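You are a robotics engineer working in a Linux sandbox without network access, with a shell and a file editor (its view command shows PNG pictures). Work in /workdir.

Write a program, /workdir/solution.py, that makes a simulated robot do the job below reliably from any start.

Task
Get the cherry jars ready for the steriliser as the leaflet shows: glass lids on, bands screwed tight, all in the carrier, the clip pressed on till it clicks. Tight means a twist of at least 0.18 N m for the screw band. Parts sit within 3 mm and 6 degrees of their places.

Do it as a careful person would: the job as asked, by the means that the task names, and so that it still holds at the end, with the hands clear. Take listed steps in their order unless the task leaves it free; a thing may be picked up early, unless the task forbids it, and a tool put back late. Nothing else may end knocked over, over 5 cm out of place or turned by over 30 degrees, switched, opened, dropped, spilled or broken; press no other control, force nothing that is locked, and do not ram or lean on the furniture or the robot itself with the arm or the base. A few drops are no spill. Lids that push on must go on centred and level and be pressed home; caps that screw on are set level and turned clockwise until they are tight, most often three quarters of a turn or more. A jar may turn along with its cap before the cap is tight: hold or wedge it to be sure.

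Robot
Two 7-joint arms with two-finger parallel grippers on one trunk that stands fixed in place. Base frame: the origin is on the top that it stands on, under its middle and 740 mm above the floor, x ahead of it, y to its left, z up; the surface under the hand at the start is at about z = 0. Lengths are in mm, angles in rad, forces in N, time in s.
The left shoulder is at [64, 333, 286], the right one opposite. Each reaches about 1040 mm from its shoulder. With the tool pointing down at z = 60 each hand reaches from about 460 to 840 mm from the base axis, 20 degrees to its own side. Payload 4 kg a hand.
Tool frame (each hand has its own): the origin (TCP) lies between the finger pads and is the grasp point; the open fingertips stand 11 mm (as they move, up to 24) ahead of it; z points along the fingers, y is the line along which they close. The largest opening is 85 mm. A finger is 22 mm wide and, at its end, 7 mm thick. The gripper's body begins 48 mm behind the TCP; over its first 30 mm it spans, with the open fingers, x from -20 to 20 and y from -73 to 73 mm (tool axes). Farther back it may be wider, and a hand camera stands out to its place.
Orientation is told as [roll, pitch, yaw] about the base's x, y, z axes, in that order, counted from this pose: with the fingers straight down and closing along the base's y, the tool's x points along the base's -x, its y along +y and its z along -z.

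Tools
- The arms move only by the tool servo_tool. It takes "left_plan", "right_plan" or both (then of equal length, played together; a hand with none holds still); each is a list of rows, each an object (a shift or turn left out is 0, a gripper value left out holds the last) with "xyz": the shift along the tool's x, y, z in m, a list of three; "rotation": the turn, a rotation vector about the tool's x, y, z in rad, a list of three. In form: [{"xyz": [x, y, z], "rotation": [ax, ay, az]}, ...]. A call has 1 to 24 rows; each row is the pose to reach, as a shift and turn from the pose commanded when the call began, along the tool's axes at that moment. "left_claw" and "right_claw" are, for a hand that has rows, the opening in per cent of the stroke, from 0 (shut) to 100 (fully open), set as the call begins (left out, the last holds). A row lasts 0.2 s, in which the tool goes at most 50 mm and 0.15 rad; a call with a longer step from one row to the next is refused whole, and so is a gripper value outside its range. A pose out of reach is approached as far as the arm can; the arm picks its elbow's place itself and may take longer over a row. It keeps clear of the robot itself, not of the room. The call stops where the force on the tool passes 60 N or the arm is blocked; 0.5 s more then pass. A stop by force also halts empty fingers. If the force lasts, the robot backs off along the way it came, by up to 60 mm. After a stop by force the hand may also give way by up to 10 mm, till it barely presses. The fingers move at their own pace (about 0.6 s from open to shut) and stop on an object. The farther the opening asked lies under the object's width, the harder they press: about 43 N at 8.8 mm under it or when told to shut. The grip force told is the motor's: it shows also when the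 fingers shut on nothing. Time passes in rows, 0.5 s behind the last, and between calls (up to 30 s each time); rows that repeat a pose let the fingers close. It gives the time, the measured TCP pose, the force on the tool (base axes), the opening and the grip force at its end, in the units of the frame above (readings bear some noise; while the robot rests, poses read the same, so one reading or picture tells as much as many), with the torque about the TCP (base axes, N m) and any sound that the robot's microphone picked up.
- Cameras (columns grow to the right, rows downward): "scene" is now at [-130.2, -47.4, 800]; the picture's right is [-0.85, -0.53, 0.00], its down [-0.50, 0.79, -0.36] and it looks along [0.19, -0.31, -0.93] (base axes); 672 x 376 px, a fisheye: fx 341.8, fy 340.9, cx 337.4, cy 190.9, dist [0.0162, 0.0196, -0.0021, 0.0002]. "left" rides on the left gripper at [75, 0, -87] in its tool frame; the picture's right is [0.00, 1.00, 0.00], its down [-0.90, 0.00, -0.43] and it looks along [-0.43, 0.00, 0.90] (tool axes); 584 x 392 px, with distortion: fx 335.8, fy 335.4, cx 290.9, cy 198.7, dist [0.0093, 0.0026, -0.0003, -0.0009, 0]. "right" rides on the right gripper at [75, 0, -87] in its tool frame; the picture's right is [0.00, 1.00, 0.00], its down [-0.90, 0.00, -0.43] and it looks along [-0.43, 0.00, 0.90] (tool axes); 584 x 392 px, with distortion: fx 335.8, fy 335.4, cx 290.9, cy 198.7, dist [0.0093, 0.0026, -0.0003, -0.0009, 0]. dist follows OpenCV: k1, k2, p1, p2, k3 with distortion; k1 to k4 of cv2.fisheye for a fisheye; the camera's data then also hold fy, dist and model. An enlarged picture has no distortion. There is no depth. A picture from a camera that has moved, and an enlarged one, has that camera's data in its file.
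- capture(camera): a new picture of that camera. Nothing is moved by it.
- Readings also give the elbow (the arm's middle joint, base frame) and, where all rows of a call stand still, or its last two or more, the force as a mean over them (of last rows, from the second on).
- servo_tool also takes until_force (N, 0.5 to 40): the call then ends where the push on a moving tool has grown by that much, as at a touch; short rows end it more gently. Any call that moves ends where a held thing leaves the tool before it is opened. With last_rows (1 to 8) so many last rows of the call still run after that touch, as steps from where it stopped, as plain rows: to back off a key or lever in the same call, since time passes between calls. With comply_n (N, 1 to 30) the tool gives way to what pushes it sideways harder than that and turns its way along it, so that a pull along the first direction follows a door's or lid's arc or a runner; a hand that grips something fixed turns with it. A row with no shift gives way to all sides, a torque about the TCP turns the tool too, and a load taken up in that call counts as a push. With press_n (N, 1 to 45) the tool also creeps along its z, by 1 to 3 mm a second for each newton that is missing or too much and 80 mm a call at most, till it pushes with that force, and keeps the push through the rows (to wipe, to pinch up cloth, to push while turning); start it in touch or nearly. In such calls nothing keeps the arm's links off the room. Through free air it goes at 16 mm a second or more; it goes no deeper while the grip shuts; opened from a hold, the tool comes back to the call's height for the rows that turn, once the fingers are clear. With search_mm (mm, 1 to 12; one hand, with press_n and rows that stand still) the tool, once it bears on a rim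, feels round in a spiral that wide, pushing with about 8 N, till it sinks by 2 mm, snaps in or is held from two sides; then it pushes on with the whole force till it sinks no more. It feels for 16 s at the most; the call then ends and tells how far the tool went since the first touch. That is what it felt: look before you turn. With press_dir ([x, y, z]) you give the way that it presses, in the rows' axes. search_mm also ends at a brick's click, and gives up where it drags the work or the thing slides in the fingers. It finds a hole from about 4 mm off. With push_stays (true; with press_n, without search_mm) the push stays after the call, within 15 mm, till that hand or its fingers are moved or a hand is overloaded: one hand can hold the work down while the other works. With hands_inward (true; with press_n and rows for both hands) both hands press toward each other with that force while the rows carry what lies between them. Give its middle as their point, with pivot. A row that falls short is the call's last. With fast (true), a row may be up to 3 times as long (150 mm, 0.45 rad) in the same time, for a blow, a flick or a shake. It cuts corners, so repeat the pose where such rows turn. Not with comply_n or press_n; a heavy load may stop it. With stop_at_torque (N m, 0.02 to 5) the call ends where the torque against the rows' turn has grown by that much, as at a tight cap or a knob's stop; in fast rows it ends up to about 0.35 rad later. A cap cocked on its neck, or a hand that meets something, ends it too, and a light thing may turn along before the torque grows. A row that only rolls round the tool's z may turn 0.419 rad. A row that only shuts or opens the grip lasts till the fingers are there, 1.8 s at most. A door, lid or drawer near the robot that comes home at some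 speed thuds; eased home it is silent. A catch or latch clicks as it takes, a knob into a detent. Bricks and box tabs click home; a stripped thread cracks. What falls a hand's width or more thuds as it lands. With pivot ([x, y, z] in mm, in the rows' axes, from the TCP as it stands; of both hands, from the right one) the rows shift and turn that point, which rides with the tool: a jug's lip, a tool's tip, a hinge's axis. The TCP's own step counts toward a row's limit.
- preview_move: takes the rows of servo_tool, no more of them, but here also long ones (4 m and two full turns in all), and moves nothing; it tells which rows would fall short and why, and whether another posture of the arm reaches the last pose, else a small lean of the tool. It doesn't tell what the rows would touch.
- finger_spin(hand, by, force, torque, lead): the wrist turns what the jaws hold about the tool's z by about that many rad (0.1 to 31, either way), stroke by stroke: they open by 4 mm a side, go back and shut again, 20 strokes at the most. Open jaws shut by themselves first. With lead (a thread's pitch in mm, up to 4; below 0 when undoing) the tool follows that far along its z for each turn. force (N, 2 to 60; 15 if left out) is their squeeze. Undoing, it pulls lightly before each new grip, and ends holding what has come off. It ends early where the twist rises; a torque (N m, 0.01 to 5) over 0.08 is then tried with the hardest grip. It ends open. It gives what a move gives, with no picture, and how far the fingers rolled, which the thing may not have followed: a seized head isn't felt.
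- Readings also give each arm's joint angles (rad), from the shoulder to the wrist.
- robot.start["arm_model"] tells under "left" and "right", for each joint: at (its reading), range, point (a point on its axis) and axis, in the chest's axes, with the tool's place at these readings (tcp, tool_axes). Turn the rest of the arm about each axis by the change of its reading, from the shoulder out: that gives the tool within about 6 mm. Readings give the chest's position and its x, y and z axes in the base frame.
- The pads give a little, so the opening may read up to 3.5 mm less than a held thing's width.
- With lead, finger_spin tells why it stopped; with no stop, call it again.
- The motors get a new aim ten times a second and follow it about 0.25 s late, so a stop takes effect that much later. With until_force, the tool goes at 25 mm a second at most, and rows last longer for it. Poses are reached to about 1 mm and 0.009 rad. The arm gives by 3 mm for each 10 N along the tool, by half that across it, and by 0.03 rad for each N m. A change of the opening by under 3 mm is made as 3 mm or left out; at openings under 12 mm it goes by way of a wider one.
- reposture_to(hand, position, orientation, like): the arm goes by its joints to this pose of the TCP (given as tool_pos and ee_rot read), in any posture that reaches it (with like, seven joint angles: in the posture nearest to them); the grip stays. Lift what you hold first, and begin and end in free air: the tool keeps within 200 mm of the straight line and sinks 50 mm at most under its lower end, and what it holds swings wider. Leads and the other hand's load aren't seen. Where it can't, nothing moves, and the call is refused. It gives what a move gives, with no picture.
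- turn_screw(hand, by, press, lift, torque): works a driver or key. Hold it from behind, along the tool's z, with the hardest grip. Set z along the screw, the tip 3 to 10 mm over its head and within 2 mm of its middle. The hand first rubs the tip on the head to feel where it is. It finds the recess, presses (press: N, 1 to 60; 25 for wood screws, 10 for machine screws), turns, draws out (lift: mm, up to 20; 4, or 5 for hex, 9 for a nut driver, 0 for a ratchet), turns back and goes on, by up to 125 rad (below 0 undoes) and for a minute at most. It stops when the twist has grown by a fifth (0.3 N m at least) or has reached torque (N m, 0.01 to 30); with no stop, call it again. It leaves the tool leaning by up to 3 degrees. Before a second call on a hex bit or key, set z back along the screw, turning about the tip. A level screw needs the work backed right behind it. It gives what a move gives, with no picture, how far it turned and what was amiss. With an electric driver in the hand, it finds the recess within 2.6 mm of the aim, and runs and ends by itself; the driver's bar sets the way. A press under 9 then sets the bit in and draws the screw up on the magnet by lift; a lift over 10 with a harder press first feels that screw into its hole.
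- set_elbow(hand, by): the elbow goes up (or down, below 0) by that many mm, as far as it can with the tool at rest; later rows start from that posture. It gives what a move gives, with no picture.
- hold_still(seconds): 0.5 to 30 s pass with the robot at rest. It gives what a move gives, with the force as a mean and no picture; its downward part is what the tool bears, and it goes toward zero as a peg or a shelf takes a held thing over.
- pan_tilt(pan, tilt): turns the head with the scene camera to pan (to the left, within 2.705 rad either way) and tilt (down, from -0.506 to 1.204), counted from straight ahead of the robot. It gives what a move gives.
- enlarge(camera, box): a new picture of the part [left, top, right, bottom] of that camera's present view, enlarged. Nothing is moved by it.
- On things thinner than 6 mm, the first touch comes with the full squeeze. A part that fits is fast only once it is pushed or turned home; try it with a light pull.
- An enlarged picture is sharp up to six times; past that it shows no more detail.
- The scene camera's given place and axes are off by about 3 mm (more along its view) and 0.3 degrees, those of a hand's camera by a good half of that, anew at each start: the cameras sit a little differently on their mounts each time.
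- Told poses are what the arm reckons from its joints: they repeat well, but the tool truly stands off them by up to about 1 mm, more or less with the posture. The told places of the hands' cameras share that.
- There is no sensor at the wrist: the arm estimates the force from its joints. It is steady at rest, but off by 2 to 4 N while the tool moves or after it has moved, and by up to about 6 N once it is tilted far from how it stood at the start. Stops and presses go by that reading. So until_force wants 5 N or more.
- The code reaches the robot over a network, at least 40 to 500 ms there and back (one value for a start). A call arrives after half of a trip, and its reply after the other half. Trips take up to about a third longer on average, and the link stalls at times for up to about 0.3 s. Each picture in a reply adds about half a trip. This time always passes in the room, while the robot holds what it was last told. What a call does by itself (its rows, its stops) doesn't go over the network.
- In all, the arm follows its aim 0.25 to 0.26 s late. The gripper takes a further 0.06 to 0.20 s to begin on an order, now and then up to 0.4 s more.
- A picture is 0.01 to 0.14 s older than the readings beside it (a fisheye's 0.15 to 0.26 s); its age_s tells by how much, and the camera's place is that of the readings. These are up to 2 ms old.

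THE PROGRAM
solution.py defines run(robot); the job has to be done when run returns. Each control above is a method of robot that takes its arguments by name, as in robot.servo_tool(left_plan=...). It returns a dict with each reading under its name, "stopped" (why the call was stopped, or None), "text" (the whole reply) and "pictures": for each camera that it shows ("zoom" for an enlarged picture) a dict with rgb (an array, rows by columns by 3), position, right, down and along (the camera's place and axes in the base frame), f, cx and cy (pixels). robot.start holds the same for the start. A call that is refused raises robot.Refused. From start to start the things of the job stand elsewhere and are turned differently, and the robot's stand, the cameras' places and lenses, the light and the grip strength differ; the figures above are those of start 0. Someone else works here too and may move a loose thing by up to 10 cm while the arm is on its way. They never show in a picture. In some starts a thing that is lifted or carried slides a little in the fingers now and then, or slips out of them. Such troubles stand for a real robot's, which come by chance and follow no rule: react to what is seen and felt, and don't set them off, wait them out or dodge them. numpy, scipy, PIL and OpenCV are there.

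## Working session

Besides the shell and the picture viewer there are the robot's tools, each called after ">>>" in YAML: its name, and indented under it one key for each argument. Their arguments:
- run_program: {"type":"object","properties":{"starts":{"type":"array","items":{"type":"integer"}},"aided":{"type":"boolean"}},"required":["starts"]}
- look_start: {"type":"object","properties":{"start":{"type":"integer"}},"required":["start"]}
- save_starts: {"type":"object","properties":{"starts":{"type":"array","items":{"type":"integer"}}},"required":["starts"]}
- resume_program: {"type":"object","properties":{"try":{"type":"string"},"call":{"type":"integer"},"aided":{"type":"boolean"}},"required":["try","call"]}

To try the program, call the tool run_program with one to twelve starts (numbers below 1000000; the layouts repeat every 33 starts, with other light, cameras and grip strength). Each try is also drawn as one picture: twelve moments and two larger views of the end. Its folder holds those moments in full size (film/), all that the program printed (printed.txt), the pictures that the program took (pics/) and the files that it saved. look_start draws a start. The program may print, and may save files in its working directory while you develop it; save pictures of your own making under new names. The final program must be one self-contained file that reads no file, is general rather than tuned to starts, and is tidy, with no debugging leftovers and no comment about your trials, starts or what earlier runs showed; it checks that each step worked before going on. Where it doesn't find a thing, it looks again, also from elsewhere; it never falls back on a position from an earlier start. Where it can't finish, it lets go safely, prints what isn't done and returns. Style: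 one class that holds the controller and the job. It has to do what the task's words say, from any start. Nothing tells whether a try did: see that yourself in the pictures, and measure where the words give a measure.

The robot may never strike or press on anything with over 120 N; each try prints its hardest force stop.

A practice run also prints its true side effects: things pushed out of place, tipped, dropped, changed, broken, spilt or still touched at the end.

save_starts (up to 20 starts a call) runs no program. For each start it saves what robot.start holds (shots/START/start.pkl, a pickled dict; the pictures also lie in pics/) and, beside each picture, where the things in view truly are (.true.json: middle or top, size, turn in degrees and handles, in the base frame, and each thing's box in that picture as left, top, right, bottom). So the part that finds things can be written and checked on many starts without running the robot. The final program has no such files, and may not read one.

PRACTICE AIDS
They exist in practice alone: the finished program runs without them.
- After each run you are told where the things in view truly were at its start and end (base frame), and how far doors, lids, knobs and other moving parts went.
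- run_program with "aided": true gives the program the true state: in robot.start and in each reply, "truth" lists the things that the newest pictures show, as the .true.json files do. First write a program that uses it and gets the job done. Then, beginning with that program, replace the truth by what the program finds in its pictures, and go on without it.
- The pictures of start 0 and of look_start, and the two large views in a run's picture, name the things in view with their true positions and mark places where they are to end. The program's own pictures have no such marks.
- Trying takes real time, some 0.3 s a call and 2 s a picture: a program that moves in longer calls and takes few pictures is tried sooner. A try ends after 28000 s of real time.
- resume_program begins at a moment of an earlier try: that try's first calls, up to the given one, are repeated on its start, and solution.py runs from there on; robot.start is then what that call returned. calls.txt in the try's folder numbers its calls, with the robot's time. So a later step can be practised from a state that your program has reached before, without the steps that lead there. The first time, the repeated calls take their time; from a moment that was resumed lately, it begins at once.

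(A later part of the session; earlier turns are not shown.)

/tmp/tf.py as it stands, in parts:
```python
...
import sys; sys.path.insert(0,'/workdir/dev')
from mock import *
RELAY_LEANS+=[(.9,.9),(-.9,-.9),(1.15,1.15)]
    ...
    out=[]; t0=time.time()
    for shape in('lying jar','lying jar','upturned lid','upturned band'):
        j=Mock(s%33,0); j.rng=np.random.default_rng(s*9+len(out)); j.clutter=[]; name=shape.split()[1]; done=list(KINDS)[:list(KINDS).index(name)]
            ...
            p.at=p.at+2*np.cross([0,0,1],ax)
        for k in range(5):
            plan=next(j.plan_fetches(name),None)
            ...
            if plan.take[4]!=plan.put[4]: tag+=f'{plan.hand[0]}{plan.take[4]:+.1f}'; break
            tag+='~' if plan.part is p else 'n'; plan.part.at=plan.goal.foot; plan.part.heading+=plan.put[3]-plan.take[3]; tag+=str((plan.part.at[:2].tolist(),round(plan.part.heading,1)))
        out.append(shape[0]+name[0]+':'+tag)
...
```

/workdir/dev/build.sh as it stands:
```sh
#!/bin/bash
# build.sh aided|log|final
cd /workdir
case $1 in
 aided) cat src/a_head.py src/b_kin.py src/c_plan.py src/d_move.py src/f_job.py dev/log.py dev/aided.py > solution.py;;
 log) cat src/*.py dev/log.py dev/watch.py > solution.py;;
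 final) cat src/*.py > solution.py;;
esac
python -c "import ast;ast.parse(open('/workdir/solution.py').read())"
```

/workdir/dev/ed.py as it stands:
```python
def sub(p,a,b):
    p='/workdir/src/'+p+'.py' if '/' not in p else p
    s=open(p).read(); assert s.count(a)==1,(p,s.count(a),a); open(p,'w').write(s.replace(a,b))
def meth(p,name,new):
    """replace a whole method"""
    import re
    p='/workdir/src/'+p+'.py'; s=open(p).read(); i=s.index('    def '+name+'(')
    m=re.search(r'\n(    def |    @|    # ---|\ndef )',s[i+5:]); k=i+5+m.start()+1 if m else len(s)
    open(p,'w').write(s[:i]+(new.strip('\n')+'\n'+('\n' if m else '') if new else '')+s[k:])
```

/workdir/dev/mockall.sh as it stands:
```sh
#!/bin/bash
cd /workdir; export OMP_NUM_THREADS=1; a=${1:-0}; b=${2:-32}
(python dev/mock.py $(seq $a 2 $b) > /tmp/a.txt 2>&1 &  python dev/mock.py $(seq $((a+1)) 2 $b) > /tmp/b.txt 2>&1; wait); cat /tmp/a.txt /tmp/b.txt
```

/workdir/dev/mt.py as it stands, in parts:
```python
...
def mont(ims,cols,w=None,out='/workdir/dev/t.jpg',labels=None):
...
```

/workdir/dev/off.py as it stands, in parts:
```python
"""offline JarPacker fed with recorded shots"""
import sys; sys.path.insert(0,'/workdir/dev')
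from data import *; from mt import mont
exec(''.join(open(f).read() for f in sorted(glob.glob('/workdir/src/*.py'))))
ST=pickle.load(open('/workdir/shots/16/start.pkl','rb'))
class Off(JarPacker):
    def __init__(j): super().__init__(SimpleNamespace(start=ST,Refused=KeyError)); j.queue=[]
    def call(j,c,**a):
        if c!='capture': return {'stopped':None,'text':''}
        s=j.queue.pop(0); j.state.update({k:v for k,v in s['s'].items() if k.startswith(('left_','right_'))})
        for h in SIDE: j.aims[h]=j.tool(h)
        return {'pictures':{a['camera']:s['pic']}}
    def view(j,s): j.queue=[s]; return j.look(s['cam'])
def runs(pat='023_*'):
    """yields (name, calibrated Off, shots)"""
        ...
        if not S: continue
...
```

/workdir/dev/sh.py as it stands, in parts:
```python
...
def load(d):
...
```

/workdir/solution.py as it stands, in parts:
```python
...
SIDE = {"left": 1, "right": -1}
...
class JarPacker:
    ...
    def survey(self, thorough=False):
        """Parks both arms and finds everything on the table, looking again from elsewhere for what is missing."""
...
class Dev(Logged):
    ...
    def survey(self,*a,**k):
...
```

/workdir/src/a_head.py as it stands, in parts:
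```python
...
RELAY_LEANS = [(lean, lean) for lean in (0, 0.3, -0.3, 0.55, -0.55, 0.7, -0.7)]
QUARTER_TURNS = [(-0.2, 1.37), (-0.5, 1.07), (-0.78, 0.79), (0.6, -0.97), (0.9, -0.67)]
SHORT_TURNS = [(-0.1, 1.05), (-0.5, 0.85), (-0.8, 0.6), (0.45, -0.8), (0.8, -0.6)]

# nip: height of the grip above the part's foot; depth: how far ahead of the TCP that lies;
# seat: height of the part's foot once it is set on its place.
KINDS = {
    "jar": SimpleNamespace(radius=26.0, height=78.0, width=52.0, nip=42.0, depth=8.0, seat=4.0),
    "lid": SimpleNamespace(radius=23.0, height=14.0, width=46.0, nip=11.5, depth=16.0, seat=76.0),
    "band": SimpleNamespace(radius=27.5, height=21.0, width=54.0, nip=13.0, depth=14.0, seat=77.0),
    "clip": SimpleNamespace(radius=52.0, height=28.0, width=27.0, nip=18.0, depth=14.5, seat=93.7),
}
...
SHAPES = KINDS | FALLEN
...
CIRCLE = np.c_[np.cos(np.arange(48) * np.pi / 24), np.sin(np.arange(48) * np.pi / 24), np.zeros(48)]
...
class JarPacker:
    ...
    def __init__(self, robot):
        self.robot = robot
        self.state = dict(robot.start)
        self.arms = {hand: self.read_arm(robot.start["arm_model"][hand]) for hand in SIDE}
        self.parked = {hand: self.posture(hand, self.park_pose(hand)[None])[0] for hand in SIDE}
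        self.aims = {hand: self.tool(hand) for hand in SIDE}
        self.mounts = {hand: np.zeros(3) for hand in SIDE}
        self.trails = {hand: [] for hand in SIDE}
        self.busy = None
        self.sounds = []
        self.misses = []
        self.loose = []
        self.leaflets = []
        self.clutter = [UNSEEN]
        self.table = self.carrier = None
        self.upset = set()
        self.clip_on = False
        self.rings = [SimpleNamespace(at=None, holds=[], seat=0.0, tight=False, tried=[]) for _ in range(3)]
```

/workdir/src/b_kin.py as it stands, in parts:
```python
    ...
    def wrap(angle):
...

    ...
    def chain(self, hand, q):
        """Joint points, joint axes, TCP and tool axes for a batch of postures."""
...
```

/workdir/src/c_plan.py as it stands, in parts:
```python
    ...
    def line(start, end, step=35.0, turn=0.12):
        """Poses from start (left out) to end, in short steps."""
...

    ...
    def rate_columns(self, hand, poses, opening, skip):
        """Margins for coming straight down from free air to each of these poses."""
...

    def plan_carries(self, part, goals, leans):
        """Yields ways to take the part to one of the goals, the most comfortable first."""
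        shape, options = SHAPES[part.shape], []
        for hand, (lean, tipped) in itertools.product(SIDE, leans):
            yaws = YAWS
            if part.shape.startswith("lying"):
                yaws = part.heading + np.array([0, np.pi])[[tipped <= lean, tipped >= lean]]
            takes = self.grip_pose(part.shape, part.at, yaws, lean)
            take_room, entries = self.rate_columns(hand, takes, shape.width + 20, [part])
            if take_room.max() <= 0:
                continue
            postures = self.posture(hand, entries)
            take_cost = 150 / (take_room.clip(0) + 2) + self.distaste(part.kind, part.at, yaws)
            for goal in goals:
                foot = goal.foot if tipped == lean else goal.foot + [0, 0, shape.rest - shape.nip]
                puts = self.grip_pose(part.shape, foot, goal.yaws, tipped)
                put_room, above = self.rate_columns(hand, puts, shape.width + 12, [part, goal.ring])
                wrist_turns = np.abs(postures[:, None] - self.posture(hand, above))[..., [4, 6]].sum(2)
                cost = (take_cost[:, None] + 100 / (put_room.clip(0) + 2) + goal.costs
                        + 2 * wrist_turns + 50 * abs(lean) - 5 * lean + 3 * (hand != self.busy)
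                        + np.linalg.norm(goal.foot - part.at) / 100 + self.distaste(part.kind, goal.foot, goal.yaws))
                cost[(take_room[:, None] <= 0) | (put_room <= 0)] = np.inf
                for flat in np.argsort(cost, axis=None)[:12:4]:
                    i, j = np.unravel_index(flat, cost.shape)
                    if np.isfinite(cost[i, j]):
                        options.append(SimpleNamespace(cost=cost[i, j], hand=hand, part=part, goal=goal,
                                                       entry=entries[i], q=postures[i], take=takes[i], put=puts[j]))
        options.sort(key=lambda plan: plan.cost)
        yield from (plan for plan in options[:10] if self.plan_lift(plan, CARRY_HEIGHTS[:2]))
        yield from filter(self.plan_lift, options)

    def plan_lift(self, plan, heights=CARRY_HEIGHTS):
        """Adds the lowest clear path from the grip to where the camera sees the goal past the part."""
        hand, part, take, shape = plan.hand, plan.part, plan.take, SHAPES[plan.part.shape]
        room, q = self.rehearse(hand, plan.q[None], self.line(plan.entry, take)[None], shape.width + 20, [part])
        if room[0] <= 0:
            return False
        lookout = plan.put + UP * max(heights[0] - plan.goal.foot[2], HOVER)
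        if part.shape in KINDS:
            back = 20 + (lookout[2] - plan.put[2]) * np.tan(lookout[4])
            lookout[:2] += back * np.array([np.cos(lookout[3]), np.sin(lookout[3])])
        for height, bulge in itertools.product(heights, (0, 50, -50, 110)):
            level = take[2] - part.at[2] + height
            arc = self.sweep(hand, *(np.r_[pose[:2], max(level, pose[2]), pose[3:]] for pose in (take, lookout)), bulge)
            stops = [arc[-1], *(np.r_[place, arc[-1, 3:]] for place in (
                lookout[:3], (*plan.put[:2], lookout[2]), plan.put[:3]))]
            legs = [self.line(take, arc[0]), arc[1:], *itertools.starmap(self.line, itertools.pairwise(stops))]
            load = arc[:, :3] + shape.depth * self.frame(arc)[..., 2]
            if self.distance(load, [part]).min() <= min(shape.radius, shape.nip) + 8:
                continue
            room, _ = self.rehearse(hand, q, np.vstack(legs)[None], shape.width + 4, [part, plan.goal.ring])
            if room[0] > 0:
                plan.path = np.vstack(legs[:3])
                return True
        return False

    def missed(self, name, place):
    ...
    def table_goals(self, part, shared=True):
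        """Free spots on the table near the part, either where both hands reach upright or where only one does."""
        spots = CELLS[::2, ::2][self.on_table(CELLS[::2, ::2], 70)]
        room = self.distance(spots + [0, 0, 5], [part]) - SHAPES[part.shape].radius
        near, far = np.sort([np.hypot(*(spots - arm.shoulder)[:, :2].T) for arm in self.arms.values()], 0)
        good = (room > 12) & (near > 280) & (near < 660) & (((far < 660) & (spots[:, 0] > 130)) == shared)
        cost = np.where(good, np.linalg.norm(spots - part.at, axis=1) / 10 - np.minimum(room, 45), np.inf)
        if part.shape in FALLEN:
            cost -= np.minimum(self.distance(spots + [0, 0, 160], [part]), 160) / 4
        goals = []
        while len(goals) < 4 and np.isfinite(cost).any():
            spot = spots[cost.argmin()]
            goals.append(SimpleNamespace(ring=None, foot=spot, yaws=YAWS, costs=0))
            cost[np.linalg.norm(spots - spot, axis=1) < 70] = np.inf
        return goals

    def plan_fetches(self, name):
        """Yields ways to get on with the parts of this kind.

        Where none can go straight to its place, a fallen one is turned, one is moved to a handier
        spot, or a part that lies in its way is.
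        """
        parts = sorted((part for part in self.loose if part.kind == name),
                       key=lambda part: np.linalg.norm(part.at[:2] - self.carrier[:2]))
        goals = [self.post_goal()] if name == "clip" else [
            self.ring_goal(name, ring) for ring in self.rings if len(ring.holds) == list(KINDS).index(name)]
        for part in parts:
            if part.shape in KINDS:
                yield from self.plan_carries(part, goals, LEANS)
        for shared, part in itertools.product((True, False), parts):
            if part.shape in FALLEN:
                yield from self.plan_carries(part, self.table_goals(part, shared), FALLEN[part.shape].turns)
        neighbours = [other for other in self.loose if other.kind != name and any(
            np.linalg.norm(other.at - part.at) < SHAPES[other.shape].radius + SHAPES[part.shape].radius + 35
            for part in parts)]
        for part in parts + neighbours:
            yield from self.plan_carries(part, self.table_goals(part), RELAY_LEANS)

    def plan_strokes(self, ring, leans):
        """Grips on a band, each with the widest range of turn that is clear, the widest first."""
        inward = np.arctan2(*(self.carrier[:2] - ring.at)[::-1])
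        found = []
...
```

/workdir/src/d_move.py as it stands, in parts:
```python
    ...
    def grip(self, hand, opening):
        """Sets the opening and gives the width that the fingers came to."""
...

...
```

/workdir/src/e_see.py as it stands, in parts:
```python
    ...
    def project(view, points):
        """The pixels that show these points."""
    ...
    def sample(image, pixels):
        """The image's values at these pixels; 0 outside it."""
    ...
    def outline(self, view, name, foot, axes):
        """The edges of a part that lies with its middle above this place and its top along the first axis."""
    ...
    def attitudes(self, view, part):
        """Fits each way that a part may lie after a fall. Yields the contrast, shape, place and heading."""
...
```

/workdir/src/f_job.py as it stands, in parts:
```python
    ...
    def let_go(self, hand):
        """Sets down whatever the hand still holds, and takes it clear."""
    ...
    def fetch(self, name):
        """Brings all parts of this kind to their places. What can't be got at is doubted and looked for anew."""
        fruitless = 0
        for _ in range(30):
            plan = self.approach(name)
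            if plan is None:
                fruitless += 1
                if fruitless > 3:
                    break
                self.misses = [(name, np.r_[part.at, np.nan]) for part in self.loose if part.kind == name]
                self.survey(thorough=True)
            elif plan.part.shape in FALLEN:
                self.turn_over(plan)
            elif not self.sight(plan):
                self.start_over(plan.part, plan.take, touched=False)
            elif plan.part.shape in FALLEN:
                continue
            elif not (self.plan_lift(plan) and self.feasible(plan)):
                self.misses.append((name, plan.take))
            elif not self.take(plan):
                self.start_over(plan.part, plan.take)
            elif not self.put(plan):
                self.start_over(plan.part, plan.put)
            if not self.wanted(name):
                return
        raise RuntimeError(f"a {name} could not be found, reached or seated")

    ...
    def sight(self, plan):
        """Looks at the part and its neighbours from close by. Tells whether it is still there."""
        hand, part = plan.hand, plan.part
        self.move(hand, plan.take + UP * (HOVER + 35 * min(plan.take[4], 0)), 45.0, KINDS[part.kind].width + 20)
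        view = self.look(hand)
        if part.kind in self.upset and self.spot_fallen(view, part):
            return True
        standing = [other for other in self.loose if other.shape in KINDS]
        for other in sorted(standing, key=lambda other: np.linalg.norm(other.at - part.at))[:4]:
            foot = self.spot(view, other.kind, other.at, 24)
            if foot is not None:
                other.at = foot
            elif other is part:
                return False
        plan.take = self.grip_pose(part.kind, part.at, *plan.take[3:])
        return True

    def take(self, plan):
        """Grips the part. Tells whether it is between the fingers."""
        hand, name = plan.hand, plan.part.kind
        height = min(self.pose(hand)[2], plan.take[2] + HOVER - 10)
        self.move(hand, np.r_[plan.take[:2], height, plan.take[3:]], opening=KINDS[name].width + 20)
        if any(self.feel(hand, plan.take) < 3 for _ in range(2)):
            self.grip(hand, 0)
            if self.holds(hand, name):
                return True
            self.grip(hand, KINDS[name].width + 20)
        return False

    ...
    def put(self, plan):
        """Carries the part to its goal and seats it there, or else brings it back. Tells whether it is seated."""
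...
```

```bash
cd /workdir && python - <<'E'
import sys; sys.path.insert(0,'dev')
from ed import *
f='src/c_plan.py'
sub(f,'''    def plan_carries(self, part, goals, leans):
        """Yields ways to take the part to one of the goals, the most comfortable first."""
        shape, options = SHAPES[part.shape], []
''','''    def plan_carries(self, part, goals, leans, skew=0.0):
        """Yields ways to take the part to one of the goals, the most comfortable first.

        A lying part that is gripped askew lines up with the fingers as they close.
        """
        shape, options = SHAPES[part.shape], []
        opening = min(85.0, shape.width + 20 + 23 * abs(skew))
''')
sub(f,'yaws = part.heading + np.array','yaws = part.heading + skew + np.array')
sub(f,'self.rate_columns(hand, takes, shape.width + 20, [part])','self.rate_columns(hand, takes, opening, [part])')
sub(f,'''                        options.append(SimpleNamespace(cost=cost[i, j], hand=hand, part=part, goal=goal,
                                                       entry=entries[i], q=postures[i], take=takes[i], put=puts[j]))
''','''                        options.append(SimpleNamespace(
                            cost=cost[i, j], hand=hand, part=part, goal=goal, opening=opening,
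                            entry=entries[i], q=postures[i], take=takes[i], put=puts[j]))
''')
sub(f,'self.line(plan.entry, take)[None], shape.width + 20, [part])','self.line(plan.entry, take)[None], plan.opening, [part])')
sub(f,'''            yield from self.plan_carries(part, self.table_goals(part), RELAY_LEANS)
''','''            yield from self.plan_carries(part, self.table_goals(part), RELAY_LEANS)
        for skew, part in itertools.product(SKEWS, parts):
            if part.shape.startswith("lying"):
                yield from self.plan_carries(part, self.table_goals(part), RELAY_LEANS, skew)
''')
sub('src/a_head.py','''(0.45, -0.8), (0.8, -0.6)]
''','''(0.45, -0.8), (0.8, -0.6)]
SKEWS = (0.3, -0.3, 0.55, -0.55)
''')
f='src/f_job.py'
sub(f,'45.0, KINDS[part.kind].width + 20)','45.0, plan.opening)')
sub(f,'plan.take[3:]], opening=KINDS[name].width + 20)','plan.take[3:]], opening=plan.opening)')
sub(f,'''                return True
            self.grip(hand, KINDS[name].width + 20)
''','''                return True
            self.grip(hand, plan.opening)
''')
E
awk 'length>120' src/*.py; cat > /tmp/t5.py <<'E'
import sys,time; sys.path.insert(0,'/workdir/dev')
from off import *
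j=Off(); vars(j).update(pickle.load(open('/tmp/w367.pkl','rb')))
p=[p for p in j.loose if p.kind=='jar'][0]
for at,h in(([-85,401],-2.84),([-65,407],.28)):
    p.at=np.r_[at,0.]; p.heading=h; t=time.time(); pl=next(j.plan_fetches('jar'),None); print(pl and (pl.hand,pl.take.round(2),pl.put.round(2),pl.path[:,2].max(),pl.opening),time.time()-t)
E
export OMP_NUM_THREADS=1; python /tmp/t5.py; python dev/mock.py 4 16; grep -n "EVENT survey fetch" -B3 runs/045_start367/log.txt | head -5 | cut -c1-120;  grep "EVENT fallen" runs/045_start367/log.txt | tail -3
```

```text
('left', array([-89.65, 395.69,  39.16,   0.85,  -0.55]), array([286.82, 118.17,  39.16,   2.88,  -0.55]), np.float64(269.15908104780334), 84.65) 2.157313346862793
None 1.5272507667541504
4 jR-0.2 jR-0.2 ~jL-0.6h280 jL lL lR+0.2 lR-0.3 bR bL bR Tr:160- Tr:105- Tl:0 cL -0.5/3 | 818s cpu9
16 jR jR jL lL lR lR-0.2 bR bR bL Tl:105- Tl:0 Tr:0 cR +0.5/3 | 793s cpu9
221-SPOT confirm mouth ok con 0.69 col 1.00 moved [-0.2, 0.3] true ([1.0, -0.9, 0.0], 0, -22.0)
222-RESULT confirm 
223-RESULT put jar 
224:EVENT survey fetch
--
EVENT fallen lying jar [-65. 407.   0.] 0.28 true ([-15.4, -4.9, -13.0], 90, -75.0)
EVENT fallen lying jar [-64. 406.   0.] 0.27 true ([-15.8, -4.3, -13.0], 90, -75.0)
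EVENT fallen lying jar [-85. 401.   0.] -2.84 true ([4.5, 0.6, -13.0], 90, -75.0)
```

```bash
cd /workdir && cat > /tmp/t6.py <<'E'
import sys; sys.path.insert(0,'/workdir/dev')
from off import *
ims=[]
for name,j,S in itertools.chain(runs('045_start367'),runs('045_start347')):
 for s in S:
  if 'sight' in s['who']:
    p=np.array(s['s'][s['cam']+'_tool_pos']); T=[t for t in s['truth'] if t['name']=='cherry jar' and 80<t['tilt']<100 and np.hypot(*(p[:2]-t['centre'][:2]))<40]
    if not T: continue
    v=j.view(s)
    A=sorted([a for a in j.attitudes(v,SimpleNamespace(kind='jar',at=np.r_[p[:2],0])) if a[1]=='lying jar'],key=lambda a:-a[0]); B=[A[0],next(a for a in A if abs(j.wrap(a[3]-A[0][3]))>2)]
    g=lambda a:j.sample(v.shows['glass'],j.project(v,a[2]+(CIRCLE*[2,12,0]+[33,0,36])@Rotation.from_euler('z',a[3]).as_matrix().T)).mean()
    print(s['n'],[(round(float(a[0]),3),round(float(g(a)),2),round(float(np.hypot(*(a[2][:2]-T[0]['centre'][:2]))))) for a in B])
    im=cv2.resize(v.rgb,None,fx=2,fy=2,interpolation=cv2.INTER_CUBIC)
    for a,c in zip(B,((0,255,0),(0,0,255))):
        R=Rotation.from_euler('z',a[3]).as_matrix()
        for px in j.project(v,a[2]+np.vstack([j.outline(v,a[1],a[2],R)[:,:3],CIRCLE[::3]*[2,12,0]+[33,0,36]])@R.T): cv2.circle(im,tuple((px*2+.5).astype(int)),1,c,-1)
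    c=(j.project(v,np.array(T[0]['centre'],float))*2).astype(int); ims.append(np.pad(im,((180,180),(180,180),(0,0)))[c[1]:c[1]+360,c[0]:c[0]+360])
mont(ims,4)
E
OMP_NUM_THREADS=1 python /tmp/t6.py
```

```text
69 [(0.561, 0.05, 1), (0.554, 0.0, 15)]
100 [(0.605, 0.39, 5), (0.536, 0.07, 11)]
127 [(0.652, 0.34, 4), (0.56, 0.11, 11)]
246 [(0.575, 0.15, 16), (0.567, 0.05, 1)]
327 [(0.57, 0.25, 16), (0.564, 0.0, 3)]
403 [(0.609, 0.03, 4), (0.554, 0.0, 10)]
44 [(0.72, 0.98, 4), (0.61, 0.03, 13)]
150 [(0.727, 0.66, 2), (0.623, 0.0, 11)]
```

View /workdir/dev/t.jpg

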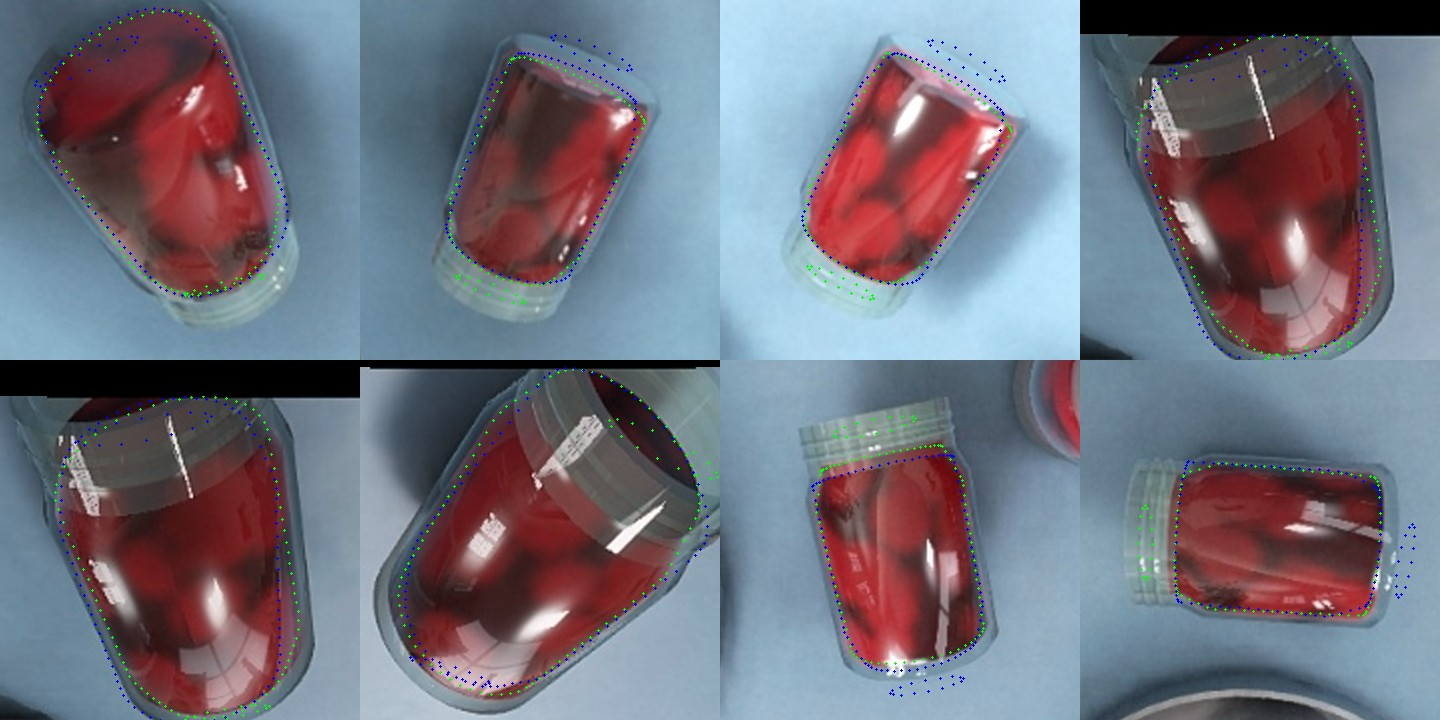

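```bash
cd /workdir && sed -i 's/if fruitless > 3:/if fruitless > 4:/' src/f_job.py && sed -n '219,220p' runs/045_start367/log.txt | cut -c1-80; N=$(sed -n '220p' runs/045_start367/log.txt | cut -d' ' -f1); sed -n "$((N-1)),$((N+1))p" runs/045_start367/calls.txt; bash dev/build.sh log && cat >> solution.py <<'E'

class Exp(Dev):
    def run(self):
        w=pickle.load(open('/workdir/dev/w367.pkl','rb')); vars(self).update(w); self.upset={'jar'}
        self.survey(); self.fetch('jar')
        for h in SIDE: self.let_go(h)
def run(robot): Exp(robot).run()
E
cp /tmp/w367.pkl dev/; python -c "import ast;ast.parse(open('/workdir/solution.py').read())"
```

```text
164 375s rise<put<fetch R 2 {} [156.4, 138.2, 144.9] [-0.003, 0.0, -2.684] F [2.
165 look<confirm<put<fetch PIC right
164 375.4 s servo_tool
165 375.7 s capture
166 378.9 s servo_tool
```

>>> resume_program:
  try: "045_start367"
  call: 165
  aided: true

```text
start 367: the program ran to its end; ended at 1356 s after 328 calls; force stops 0; side effects: none; picture: runs/046_start367/film.png
truly, at the start (base frame, mm): jar carrier middle [115.0, 117.0, 57.0], turned -64.0 degrees; cherry jar middle [-109.0, 173.0, 39.0], turned -74.0 degrees; glass lid middle [79.0, -161.0, 7.0], turned -126.0 degrees; cherry jar middle [-25.0, 420.0, 39.0], turned -113.0 degrees; glass lid middle [230.0, -149.0, 7.0], turned -144.0 degrees; cherry jar middle [4.0, 222.0, 39.0], turned 64.0 degrees; glass lid middle [233.0, -248.0, 7.0], turned 140.0 degrees; screw band middle [301.0, -198.0, 11.0], turned 62.0 degrees; screw band middle [231.0, 221.0, 11.0], turned 153.0 degrees; screw band middle [395.0, -140.0, 11.0], turned 106.0 degrees; spring clip middle [337.0, -6.0, 14.0], turned 81.0 degrees; jar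 leaflet middle [394.0, 273.0, 133.0], turned -56.0 degrees
truly, at the end (base frame, mm): jar carrier middle [115.0, 117.0, 57.0], turned -64.0 degrees; cherry jar middle [111.0, 69.0, 43.0], turned 17.0 degrees; glass lid middle [79.0, -161.0, 7.0], turned -126.0 degrees; cherry jar middle [74.0, 142.0, 43.0], turned -143.0 degrees; glass lid middle [230.0, -149.0, 7.0], turned -144.0 degrees; cherry jar middle [157.0, 138.0, 43.0], turned -22.0 degrees; glass lid middle [233.0, -248.0, 7.0], turned 140.0 degrees; screw band middle [301.0, -198.0, 11.0], turned 62.0 degrees; screw band middle [231.0, 221.0, 11.0], turned 153.0 degrees; screw band middle [395.0, -140.0, 11.0], turned 106.0 degrees; spring clip middle [337.0, -6.0, 14.0], turned 81.0 degrees; jar leaflet middle [394.0, 273.0, 133.0], turned -56.0 degrees
```

```bash
cd /workdir && grep -h "EVENT\|RESULT take\|grip<take" runs/046_start367/log.txt | cut -c1-150; echo; grep -n -B3 -A12 "left the tool" runs/045_start363/log.txt | head -22 | cut -c1-215; grep -B4 "fail take" runs/045_start370/log.txt runs/045_start353/log.txt | cut -c19-240
```

```text
EVENT survey run
EVENT fallen lying jar [-80. 404.   0.] -2.9 true ([0.5, -1.7, -13.0], 90, -75.0)
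EVENT survey fetch
EVENT fallen lying jar [-85. 400.   0.] -2.91 true ([4.5, 1.5, -13.0], 90, -75.0)
EVENT survey fetch
EVENT fallen lying jar [-65. 407.   0.] 0.29 true ([-15.1, -4.8, -13.0], 90, -75.0)
EVENT survey fetch
EVENT fallen lying jar [-84. 402.   0.] -2.83 true ([4.4, 0.3, -13.0], 90, -75.0)
265 1209s grip<take<turn_over<fetch L 1 {'left_claw': 0.0} [-89.7, 396.1, 40.3] [0.003, -0.555, 0.855] F [-0.1, 0.5, 5.2] Tz 0.32 0.0 w 55.1 q3 -0.305
RESULT take jar 
EVENT survey turn_over
EVENT fallen lying jar [274. 123.   0.] -0.39 true ([-3.1, 0.8, -13.0], 90, 68.0)
293 1279s grip<take<turn_over<fetch R 1 {'right_claw': 0.0} [276.0, 122.1, 39.7] [0.002, -0.202, 2.757] F [0.3, 0.9, 1.7] Tz 0.19 0.08 w 51.1 q3 -0.03
RESULT take jar 
EVENT survey turn_over
319 1338s grip<take<fetch R 1 {'right_claw': 0.0} [499.1, -77.9, 50.2] [0.002, -0.002, -1.571] F [-0.2, 1.6, 1.8] Tz 0.19 0.07 w 50.7 q3 -0.014 
RESULT take jar 

421-321 596s tighten<screw L 2 {'left_claw': 75.3} [235.0, -154.0, 133.4] [0.0, 0.0, 2.719] F [0.2, 0.1, 1.1] Tz 0.29 -0.21 w 64.4 q3 -0.016 
422-322 598s feel<tighten<screw L 6 {'until_force': 8} [235.2, -153.9, 97.7] [0.0, 0.0, 2.719] F [-1.3, -0.1, 0.9] Tz 0.42 -0.2 w 64.4 q3 -0.016 
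423-323 600s grip<tighten<screw L 1 {'left_claw': 0.0} [235.2, -153.9, 98.1] [0.002, 0.0, 2.719] F [-1.3, 0.0, 1.2] Tz 0.42 -0.21 w 54.7 q3 -0.016 
424:324 601s tighten<screw L 7 {} [235.3, -153.6, 203.8] [0.003, -0.003, 2.742] F [0.7, 0.6, -0.9] Tz 0.0 -0.21 w 0.0 q3 -0.016 ['stopped in row 5 (left hand): the held thing left the tool']
425-325 603s grip<tighten<screw L 1 {'left_claw': 75.3} [235.1, -153.7, 203.6] [0.003, -0.003, 2.742] F [0.7, 0.7, -0.8] Tz -0.01 -0.22 w 64.0 q3 -0.016 
426-326 604s tighten<screw L 1 {} [233.1, -154.6, 199.9] [0.004, -0.004, 2.716] F [0.3, 0.2, -1.0] Tz 0.05 -0.21 w 64.0 q3 -0.023 
427-327 607s swing<travel<park<tighten R 0 {} [233.9, -690.2, 429.9] [0.002, -0.004, 2.025] F [0.4, -0.6, -1.0] Tz -0.01 0.05 w 70.5 q3 0.038 
428-328 look<tighten<screw PIC left
429-SPOT tighten band ok con 0.68 col 1.00 moved [-0.3, 1.3] true ([-1.6, 0.4, -0.5], 0, 153.0)
430-EVENT fail tighten [('jar', [281.0, -221.0, 43.0], 166.0, 0), ('jar', [317.0, -146.0, 43.0], -45.0, 0), ('jar', [233.0, -152.0, 43.0], 42.0, 0), ('band', [317.0, -146.0, 81.0], 123.0, 0), ('band', [281.0, -221.0
431-EVENT survey screw
432-329 612s swing<travel<park<survey<survey L 0 {} [511.8, 263.4, 412.9] [0.375, -0.145, -2.641] F [-1.0, 0.0, 2.4] Tz 0.11 -0.01 w 64.0 q3 0.026 
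433-330 615s swing<travel<park<survey<survey L 0 {} [233.9, 690.6, 430.6] [-0.002, 0.002, -2.023] F [1.6, 2.4, 1.1] Tz 0.06 -0.01 w 64.0 q3 0.056 
434-331 616s grip<survey<survey<screw L 1 {'left_claw': 100.0} [234.2, 690.5, 430.5] [-0.002, 0.002, -2.023] F [1.6, 2.3, 1.2] Tz 0.05 0.0 w 84.7 q3 0.056 
435-332 617s grip<survey<survey<screw R 1 {'right_claw': 100.0} [234.4, -690.1, 430.0] [-0.005, 0.002, 2.025] F [-0.1, -0.9, -0.4] Tz 0.07 0.05 w 85.1 q3 0.038 
436-333 look<survey<survey<screw PIC left
--
652-526 998s feel<take R 14 {'until_force': 8} [522.6, -274.4, 32.5] [0.0, 0.002, -0.262] F [-1.0, -1.2, 0.6] Tz 0.19 0.22 w 47.7 q3 -0.045 
653-527 1000s grip<take<fetch R 1 {'right_claw': 0.0} [522.4, -274.5, 32.3] [-0.002, 0.002, -0.262] F [-1.0, -1.4, 0.6] Tz 0.17 0.22 w 27.2 q3 -0.045 
654-RESULT take clip 
655:528 1001s put<fetch R 14 {} [485.2, -242.4, 170.8] [0.002, -0.003, -0.175] F [0.5, -2.6, -0.1] Tz 0.05 0.22 w 0.0 q3 -0.07 ['heard: thud', 'stopped in row 6 (right hand): the held thing left the tool']
656-529 1002s grip<bring_back<put<fetch R 1 {'right_claw': 0.0} [485.4, -242.2, 170.7] [0.001, 0.0, -0.175] F [0.8, -2.2, 0.1] Tz 0.03 0.22 w 0.0 q3 -0.072 
log.txt-40 74s take<fetch R 1 {'right_claw': 84.7} [-105.0, 176.4, 130.3] [0.0, -0.171, -2.62] F [0.9, 0.3, 1.1] Tz 0.16 -0.06 w 72.5 q3 0.009 
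log.txt-41 78s feel<take R 14 {'until_force': 8} [-104.8, 175.8, 50.2] [0.002, -0.171, -2.62] F [1.3, 1.8, 1.0] Tz 0.21 -0.06 w 72.5 q3 -0.007 
log.txt-42 80s grip<take<fetch R 1 {'right_claw': 0.0} [-104.8, 175.9, 50.5] [0.002, -0.171, -2.62] F [1.1, 1.8, 1.0] Tz 0.21 -0.07 w 0.0 q3 -0.007 
log.txt-43 81s grip<take<fetch R 1 {'right_claw': 84.7} [-104.8, 175.9, 50.4] [0.002, -0.171, -2.62] F [1.3, 1.9, 1.1] Tz 0.22 -0.07 w 72.5 q3 -0.007 
log.txt:EVENT fail take jar 

log.txt-424 778s take<fetch R 1 {'right_claw': 55.3} [568.1, -268.4, 112.7] [-0.002, -0.002, -1.049] F [-1.1, 0.1, 3.5] Tz -0.04 -0.05 w 47.2 q3 -0.003 
log.txt-425 782s feel<take R 14 {'until_force': 8} [567.5, -268.3, 31.8] [-0.002, -0.004, -1.049] F [-1.1, 1.8, 2.5] Tz 0.11 -0.05 w 47.2 q3 -0.012 
log.txt-426 783s grip<take<fetch R 1 {'right_claw': 0.0} [567.6, -268.6, 32.7] [0.0, -0.004, -1.049] F [-0.9, 0.9, 1.5] Tz 0.08 -0.05 w 0.0 q3 -0.012 
log.txt-427 784s grip<take<fetch R 1 {'right_claw': 55.3} [567.6, -268.6, 32.7] [0.0, -0.004, -1.049] F [-0.9, 0.9, 1.6] Tz 0.08 -0.05 w 47.5 q3 -0.012 
log.txt:EVENT fail take clip 
```

```bash
cd /workdir && python - <<'E'
import sys; sys.path.insert(0,'dev')
from ed import *
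sub('src/a_head.py','SKEWS = (0.3, -0.3, 0.55, -0.55)\n','''AWKWARD_LEANS = RELAY_LEANS + [(0.9, 0.9), (-0.9, -0.9)]
# How far from square the fingers may come down on a lying part.
SKEWS = (0.3, -0.3, 0.5, -0.5, 0.65, -0.65)
''')
sub('src/c_plan.py','RELAY_LEANS, skew)','AWKWARD_LEANS, skew)')
E
sed -i 's/^for at,h in.*/for at,h in(([-85,401],-2.84),([-65,407],.28),([-80,404],-2.9),([-85,400],-2.91)):/' /tmp/t5.py; export OMP_NUM_THREADS=1; python /tmp/t5.py; (python dev/tfall.py 0 2 4 6 7 9 11 13 > /tmp/a.txt & python dev/tfall.py 1 3 5 17 19 27 28 22 > /tmp/b.txt; wait); cat /tmp/a.txt /tmp/b.txt
```

```text
('left', array([-8.8910e+01,  4.0179e+02,  3.9800e+01, -2.0000e-01, -3.0000e-01]), array([283.46, 118.01,  39.8 ,   2.62,  -0.3 ]), np.float64(269.7970426031957), 83.5) 4.430262565612793
None 4.854163646697998
None 4.917798042297363
('left', array([-89.49, 394.55,  39.16,   0.88,  -0.55]), array([280.  , 112.94,  39.16,   1.57,  -0.55]), np.float64(269.15908104780334), 85.0) 5.558856010437012
0 lj:r-0.5 lj:r-0.5 ul:l-0.8 ub:r-0.6 3s
2 lj:r-0.2 lj:r-0.2 ul:r-0.8 ub:l-0.6 1s
4 lj:l-0.8 lj:~l-0.2 ul:l-0.8 ub:l-0.6 2s
6 lj:r-0.2 lj:NONE[ -7. 259.] ul:r-0.8 ub:l-0.6 5s
7 lj:l-0.8 lj:l-0.8 ul:r-0.8 ub:l-0.6 2s
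9 lj:r-0.5 lj:l-0.2 ul:r-0.8 ub:r-0.6 3s
11 lj:*~~~~~ lj:*~l-0.5 ul:*r-0.8 ub:l-0.6 6s
13 lj:~r-0.2 lj:~~~~~ ul:*~r-0.8 ub:*r-0.6 7s
1 lj:~l-0.2 lj:l-0.8 ul:r-0.8 ub:l-0.6 2s
3 lj:~r-0.5 lj:l-0.5 ul:l-0.8 ub:l-0.6 3s
5 lj:l-0.2 lj:~r-0.2 ul:*l-0.8 ub:l-0.6 2s
17 lj:*nl-0.2 lj:l-0.2 ul:l-0.8 ub:l-0.6 2s
19 lj:~~~~~ lj:~~~~~ ul:r-0.8 ub:*l-0.6 9s
27 lj:*~r+0.6 lj:l+0.6 ul:r-0.8 ub:r-0.6 2s
28 lj:*l-0.2 lj:r-0.2 ul:l-0.8 ub:r-0.6 1s
22 lj:l-0.2 lj:l-0.2 ul:~l-0.8 ub:l-0.6 3s
```

```bash
cd /workdir && sed -e "s/for shape in('lying jar','lying jar','upturned lid','upturned band')/for shape in('lying jar','lying jar')/" -e "s/^            tag+='~' if plan.part is p else 'n';/            dbg(j,p,k); tag+='~' if plan.part is p else 'n';/" -e "s/^from mock import \*/from mock import *\ndef dbg(j,p,k):\n    if k not in(2,3): return\n    print('at',p.at.round(),round(float(j.wrap(p.heading)),2),'take',[int(j.rate_columns(h,j.grip_pose(p.shape,p.at,np.array([p.heading+np.pi*(b>a)]),a),72,[p])[0][0]) for h in SIDE for a,b in QUARTER_TURNS])\n    for g in (j.table_goals(p)+j.table_goals(p,False))*(k==2): print('   ',g.foot,[int((j.rate_columns(h,j.grip_pose(p.shape,g.foot+[0,0,13],YAWS,b),64,[p])[0]>0).sum()) for h in SIDE for a,b in QUARTER_TURNS])/" dev/tfall.py > /tmp/tf.py; OMP_NUM_THREADS=1 python /tmp/tf.py 11 13 19
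```

```text
at [140.   0.   0.] -2.88 take [-6, -1, -32, 0, -46, -6, -1, -22, 0, -17]
    [200.  60.   0.] [0, 4, 7, 2, 10, 0, 3, 7, 2, 12]
    [140.   0.   0.] [0, 2, 6, 3, 8, 0, 2, 7, 3, 10]
    [ 400. -220.    0.] [0, 3, 12, 3, 10, 1, 6, 12, 9, 15]
    [420. -60.   0.] [0, 0, 6, 0, 5, 0, 6, 11, 2, 12]
    [120.   0.   0.] [1, 2, 5, 4, 8, 1, 2, 5, 5, 9]
    [-200.  200.    0.] [0, 0, 1, 9, 8, 4, 7, 9, 8, 8]
    [-260.  160.    0.] [1, 1, 4, 5, 7, 4, 6, 10, 7, 9]
    [ 460. -300.    0.] [0, 6, 10, 6, 8, 2, 6, 13, 10, 20]
at [140.   0.   0.] -2.88 take [-6, -1, -32, 0, -46, -6, -1, -22, 0, -17]
11 lj:*~~~~~ lj:*~l-0.5 6s
at [140.  60.   0.] -2.88 take [0, -2, -64, -14, -72, 0, -2, -64, -14, -72]
    [140.  60.   0.] [0, 0, 5, 0, 6, 0, 2, 8, 1, 9]
    [400. -60.   0.] [1, 2, 7, 3, 8, 0, 5, 11, 4, 12]
    [ 320. -220.    0.] [2, 5, 11, 5, 10, 0, 2, 6, 6, 16]
    [360.   0.   0.] [0, 0, 0, 0, 7, 2, 5, 7, 4, 8]
    [100.  40.   0.] [0, 0, 3, 2, 5, 0, 1, 5, 3, 8]
    [-200.  200.    0.] [0, 0, 1, 9, 8, 4, 7, 9, 8, 8]
    [-260.  160.    0.] [1, 1, 4, 5, 7, 4, 6, 10, 7, 9]
    [-220.  280.    0.] [0, 3, 7, 10, 13, 4, 6, 6, 5, 5]
at [140.  60.   0.] -2.88 take [0, -2, -64, -14, -72, 0, -2, -64, -14, -72]
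13 lj:~r-0.2 lj:~~~~~ 6s
at [140.   0.   0.] -2.88 take [-6, -1, -32, 0, -46, -6, -1, -22, 0, -17]
    [140.   0.   0.] [0, 3, 7, 3, 12, 0, 2, 7, 3, 7]
    [200. -60.   0.] [0, 3, 9, 2, 15, 1, 5, 8, 4, 14]
    [ 400. -220.    0.] [0, 2, 12, 2, 12, 1, 5, 12, 7, 18]
    [ 540. -120.    0.] [1, 5, 6, 3, 7, 3, 5, 11, 9, 12]
    [120.   0.   0.] [1, 4, 5, 5, 11, 0, 1, 5, 4, 7]
    [-200.  200.    0.] [0, 0, 1, 9, 8, 3, 7, 9, 8, 8]
    [-260.  160.    0.] [1, 1, 4, 5, 7, 3, 6, 10, 7, 9]
    [ 540. -140.    0.] [2, 4, 6, 3, 7, 3, 5, 11, 7, 13]
at [140.   0.   0.] -2.88 take [-6, -1, -32, 0, -46, -6, -1, -22, 0, -17]
at [140.   0.   0.] -2.88 take [-6, -1, -32, 0, -46, -6, -1, -22, 0, -17]
    [140.   0.   0.] [0, 3, 7, 3, 12, 0, 2, 7, 3, 7]
    [200. -60.   0.] [0, 3, 9, 2, 15, 1, 5, 8, 4, 14]
    [ 400. -220.    0.] [0, 2, 12, 2, 12, 1, 5, 12, 7, 18]
    [ 540. -120.    0.] [1, 5, 6, 3, 7, 3, 5, 11, 9, 12]
    [120.   0.   0.] [1, 4, 5, 5, 11, 0, 1, 5, 4, 7]
    [-200.  200.    0.] [0, 0, 1, 9, 8, 3, 7, 9, 8, 8]
    [-260.  160.    0.] [1, 1, 4, 5, 7, 3, 6, 10, 7, 9]
    [ 540. -140.    0.] [2, 4, 6, 3, 7, 3, 5, 11, 7, 13]
at [140.   0.   0.] -2.88 take [-6, -1, -32, 0, -46, -6, -1, -22, 0, -17]
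19 lj:~~~~~ lj:~~~~~ 10s
```

```bash
cd /workdir && python - <<'E'
import sys; sys.path.insert(0,'dev')
from ed import *
sub('src/a_head.py','''        self.misses = []
''','''        self.misses = []
        self.cramped = []
''')
sub('src/c_plan.py','''        goals = []
        while len(goals) < 4''','''        for place in self.cramped:
            cost += 30 * (np.linalg.norm(spots - place, axis=1) < 70)
        goals = []
        while len(goals) < 4''')
sub('src/c_plan.py','''        neighbours = [other for other''','''        self.cramped += [part.at for part in parts]
        neighbours = [other for other''')
E
export OMP_NUM_THREADS=1; (python dev/tfall.py $(seq 0 2 64) > /tmp/a.txt & python dev/tfall.py $(seq 1 2 65) > /tmp/b.txt; wait); cat /tmp/a.txt /tmp/b.txt | grep "NONE\|[~n]\{3,\}\|Error"; wc -l /tmp/a.txt /tmp/b.txt | tail -1
```

```text
6 lj:r-0.2 lj:NONE[ -7. 259.] ul:r-0.8 ub:l-0.6 5s
40 lj:~l-0.2 lj:~r-0.2 ul:l-0.8 ub:NONE[77. 28.] 7s
54 lj:*l-0.8 lj:*NONE[137. 299.] ul:l-0.8 ub:*r-0.6 2s
60 lj:~r-0.2 lj:*NONE[-57.  78.] ul:*r-0.8 ub:l-0.6 2s
11 lj:*~~~~~ lj:*~l-0.5 ul:*r-0.8 ub:l-0.6 6s
13 lj:~r-0.2 lj:~~~~~ ul:*~r-0.8 ub:*r-0.6 7s
19 lj:~~~r-0.2 lj:~~~r-0.2 ul:r-0.8 ub:*l-0.6 6s
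21 lj:*NONE[144. 333.] lj:r+0.6 ul:*l-0.8 ub:l-0.6 3s
43 lj:*NONE[148. 317.] lj:l-0.5 ul:l-0.8 ub:*r-0.6 4s
  66 total
```

```bash
cd /workdir && sed -i -e "s/if k not in(2,3): return/pass/" -e "s/\*(k==2)/*0/" -e "s/for k in range(5)/for k in range(9)/" /tmp/tf.py; OMP_NUM_THREADS=1 python /tmp/tf.py 11 13
```

```text
at [190. -55.   0.] -2.33 take [-10, -10, -10, -10, -13, -10, -6, -54, -23, -75]
at [140.   0.   0.] -2.92 take [-7, -3, -36, -5, -55, -7, -3, -30, -5, -26]
at [140.   0.   0.] -2.88 take [-6, -1, -32, 0, -46, -6, -1, -22, 0, -17]
at [140.   0.   0.] -2.88 take [-6, -1, -32, 0, -46, -6, -1, -22, 0, -17]
at [140.   0.   0.] -2.88 take [-6, -1, -32, 0, -46, -6, -1, -22, 0, -17]
at [140.   0.   0.] -2.88 take [-6, -1, -32, 0, -46, -6, -1, -22, 0, -17]
at [140.   0.   0.] -2.88 take [-6, -1, -32, 0, -46, -6, -1, -22, 0, -17]
at [140.   0.   0.] -2.88 take [-6, -1, -32, 0, -46, -6, -1, -22, 0, -17]
at [140.   0.   0.] -2.88 take [-6, -1, -32, 0, -46, -6, -1, -22, 0, -17]
at [198. -40.   0.] -2.11 take [-3, -11, -3, -13, -14, -10, -5, -61, -24, -91]
11 lj:*~~~~~~~~~ lj:*~l-0.5 9s
at [-65. 182.   0.] 1.11 take [-2, -41, -76, -54, -88, 3, -29, -59, -51, -1]
at [-37. 323.   0.] 0.28 take [-76, -68, -89, -78, -89, -76, -89, -91, -79, -1]
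at [140.  60.   0.] -2.88 take [0, -2, -64, -14, -72, 0, -2, -64, -14, -72]
at [140.  60.   0.] -2.88 take [0, -2, -64, -14, -72, 0, -2, -64, -14, -72]
at [140.  60.   0.] -2.88 take [0, -2, -64, -14, -72, 0, -2, -64, -14, -72]
at [140.  60.   0.] -2.88 take [0, -2, -64, -14, -72, 0, -2, -64, -14, -72]
at [140.  60.   0.] -2.88 take [0, -2, -64, -14, -72, 0, -2, -64, -14, -72]
at [140.  60.   0.] -2.88 take [0, -2, -64, -14, -72, 0, -2, -64, -14, -72]
at [140.  60.   0.] -2.88 take [0, -2, -64, -14, -72, 0, -2, -64, -14, -72]
at [140.  60.   0.] -2.88 take [0, -2, -64, -14, -72, 0, -2, -64, -14, -72]
13 lj:~r-0.2 lj:~~~~~~~~~ 9s
```

```bash
cd /workdir && python - <<'E'
import sys; sys.path.insert(0,'dev')
from ed import *
sub('src/c_plan.py','''        for place in self.cramped:
            cost += 30 * (np.linalg.norm(spots - place, axis=1) < 70)
''','''        for place in self.cramped[-5:]:
            cost[np.linalg.norm(spots - place, axis=1) < 60] = np.inf
''')
sub('src/c_plan.py','''        """Free spots on the table near the part, either where both hands reach upright or where only one does."""
''','''        """Free spots on the table near the part, either where both hands reach upright or where only one does.

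        Places that have lately proved too cramped are left out.
        """
''')
E
export OMP_NUM_THREADS=1; (python dev/tfall.py $(seq 0 2 64) > /tmp/a.txt & python dev/tfall.py $(seq 1 2 65) > /tmp/b.txt; wait); cat /tmp/a.txt /tmp/b.txt | grep "NONE\|[~n]\{3,\}\|Error"; wc -l /tmp/a.txt /tmp/b.txt | tail -1
```

```text
6 lj:r-0.2 lj:NONE[ -7. 259.] ul:r-0.8 ub:l-0.6 5s
40 lj:~l-0.2 lj:~r-0.2 ul:l-0.8 ub:NONE[77. 28.] 6s
54 lj:*l-0.8 lj:*NONE[137. 299.] ul:l-0.8 ub:*r-0.6 1s
60 lj:~r-0.2 lj:*NONE[-57.  78.] ul:*r-0.8 ub:l-0.6 2s
21 lj:*NONE[144. 333.] lj:r+0.6 ul:*l-0.8 ub:l-0.6 3s
43 lj:*NONE[148. 317.] lj:l-0.5 ul:l-0.8 ub:*r-0.6 4s
  66 total
```

```bash
cd /workdir; timeout 575 bash dev/mockall.sh 0 85 | cut -c1-170 | grep -i "not fin\|LIMIT\|HANDS\|FAIL\|Error\|SURVEY" ; wc -l /tmp/a.txt /tmp/b.txt | tail -1
```

```text
  86 total
```

```bash
cd /workdir && bash dev/build.sh final && awk 'length>120' solution.py; mkdir -p bak/src_run047 && cp src/*.py bak/src_run047/ && python - <<'E'
import ast,re
s=open('solution.py').read(); t=ast.parse(s)
names=[n.name for n in ast.walk(t) if isinstance(n,ast.FunctionDef)]+[x.id for n in t.body if isinstance(n,ast.Assign) for x in n.targets]
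print('unused',[n for n in names if len(re.findall(r'\b'+n+r'\b',s))<2])
for f in ast.walk(t):
    if isinstance(f,ast.FunctionDef):
        st={n.id for n in ast.walk(f) if isinstance(n,ast.Name) and isinstance(n.ctx,ast.Store)}|{a.arg for a in f.args.args}; ld={n.id for n in ast.walk(f) if isinstance(n,ast.Name) and isinstance(n.ctx,ast.Load)}
        if st-ld-{'_'}: print(f.name,st-ld-{'_'})
print([n.name for n in t.body if isinstance(n,(ast.ClassDef,ast.FunctionDef))],len(s.splitlines()),re.findall(r'open\(|pickle|truth|print\(',s))
E
md5sum solution.py
```

```text
unused ['__init__']
['JarPacker', 'run'] 1508 ['print(']
42a7b6fc6a3938cff7bcb5ddb6ced374  solution.py
```

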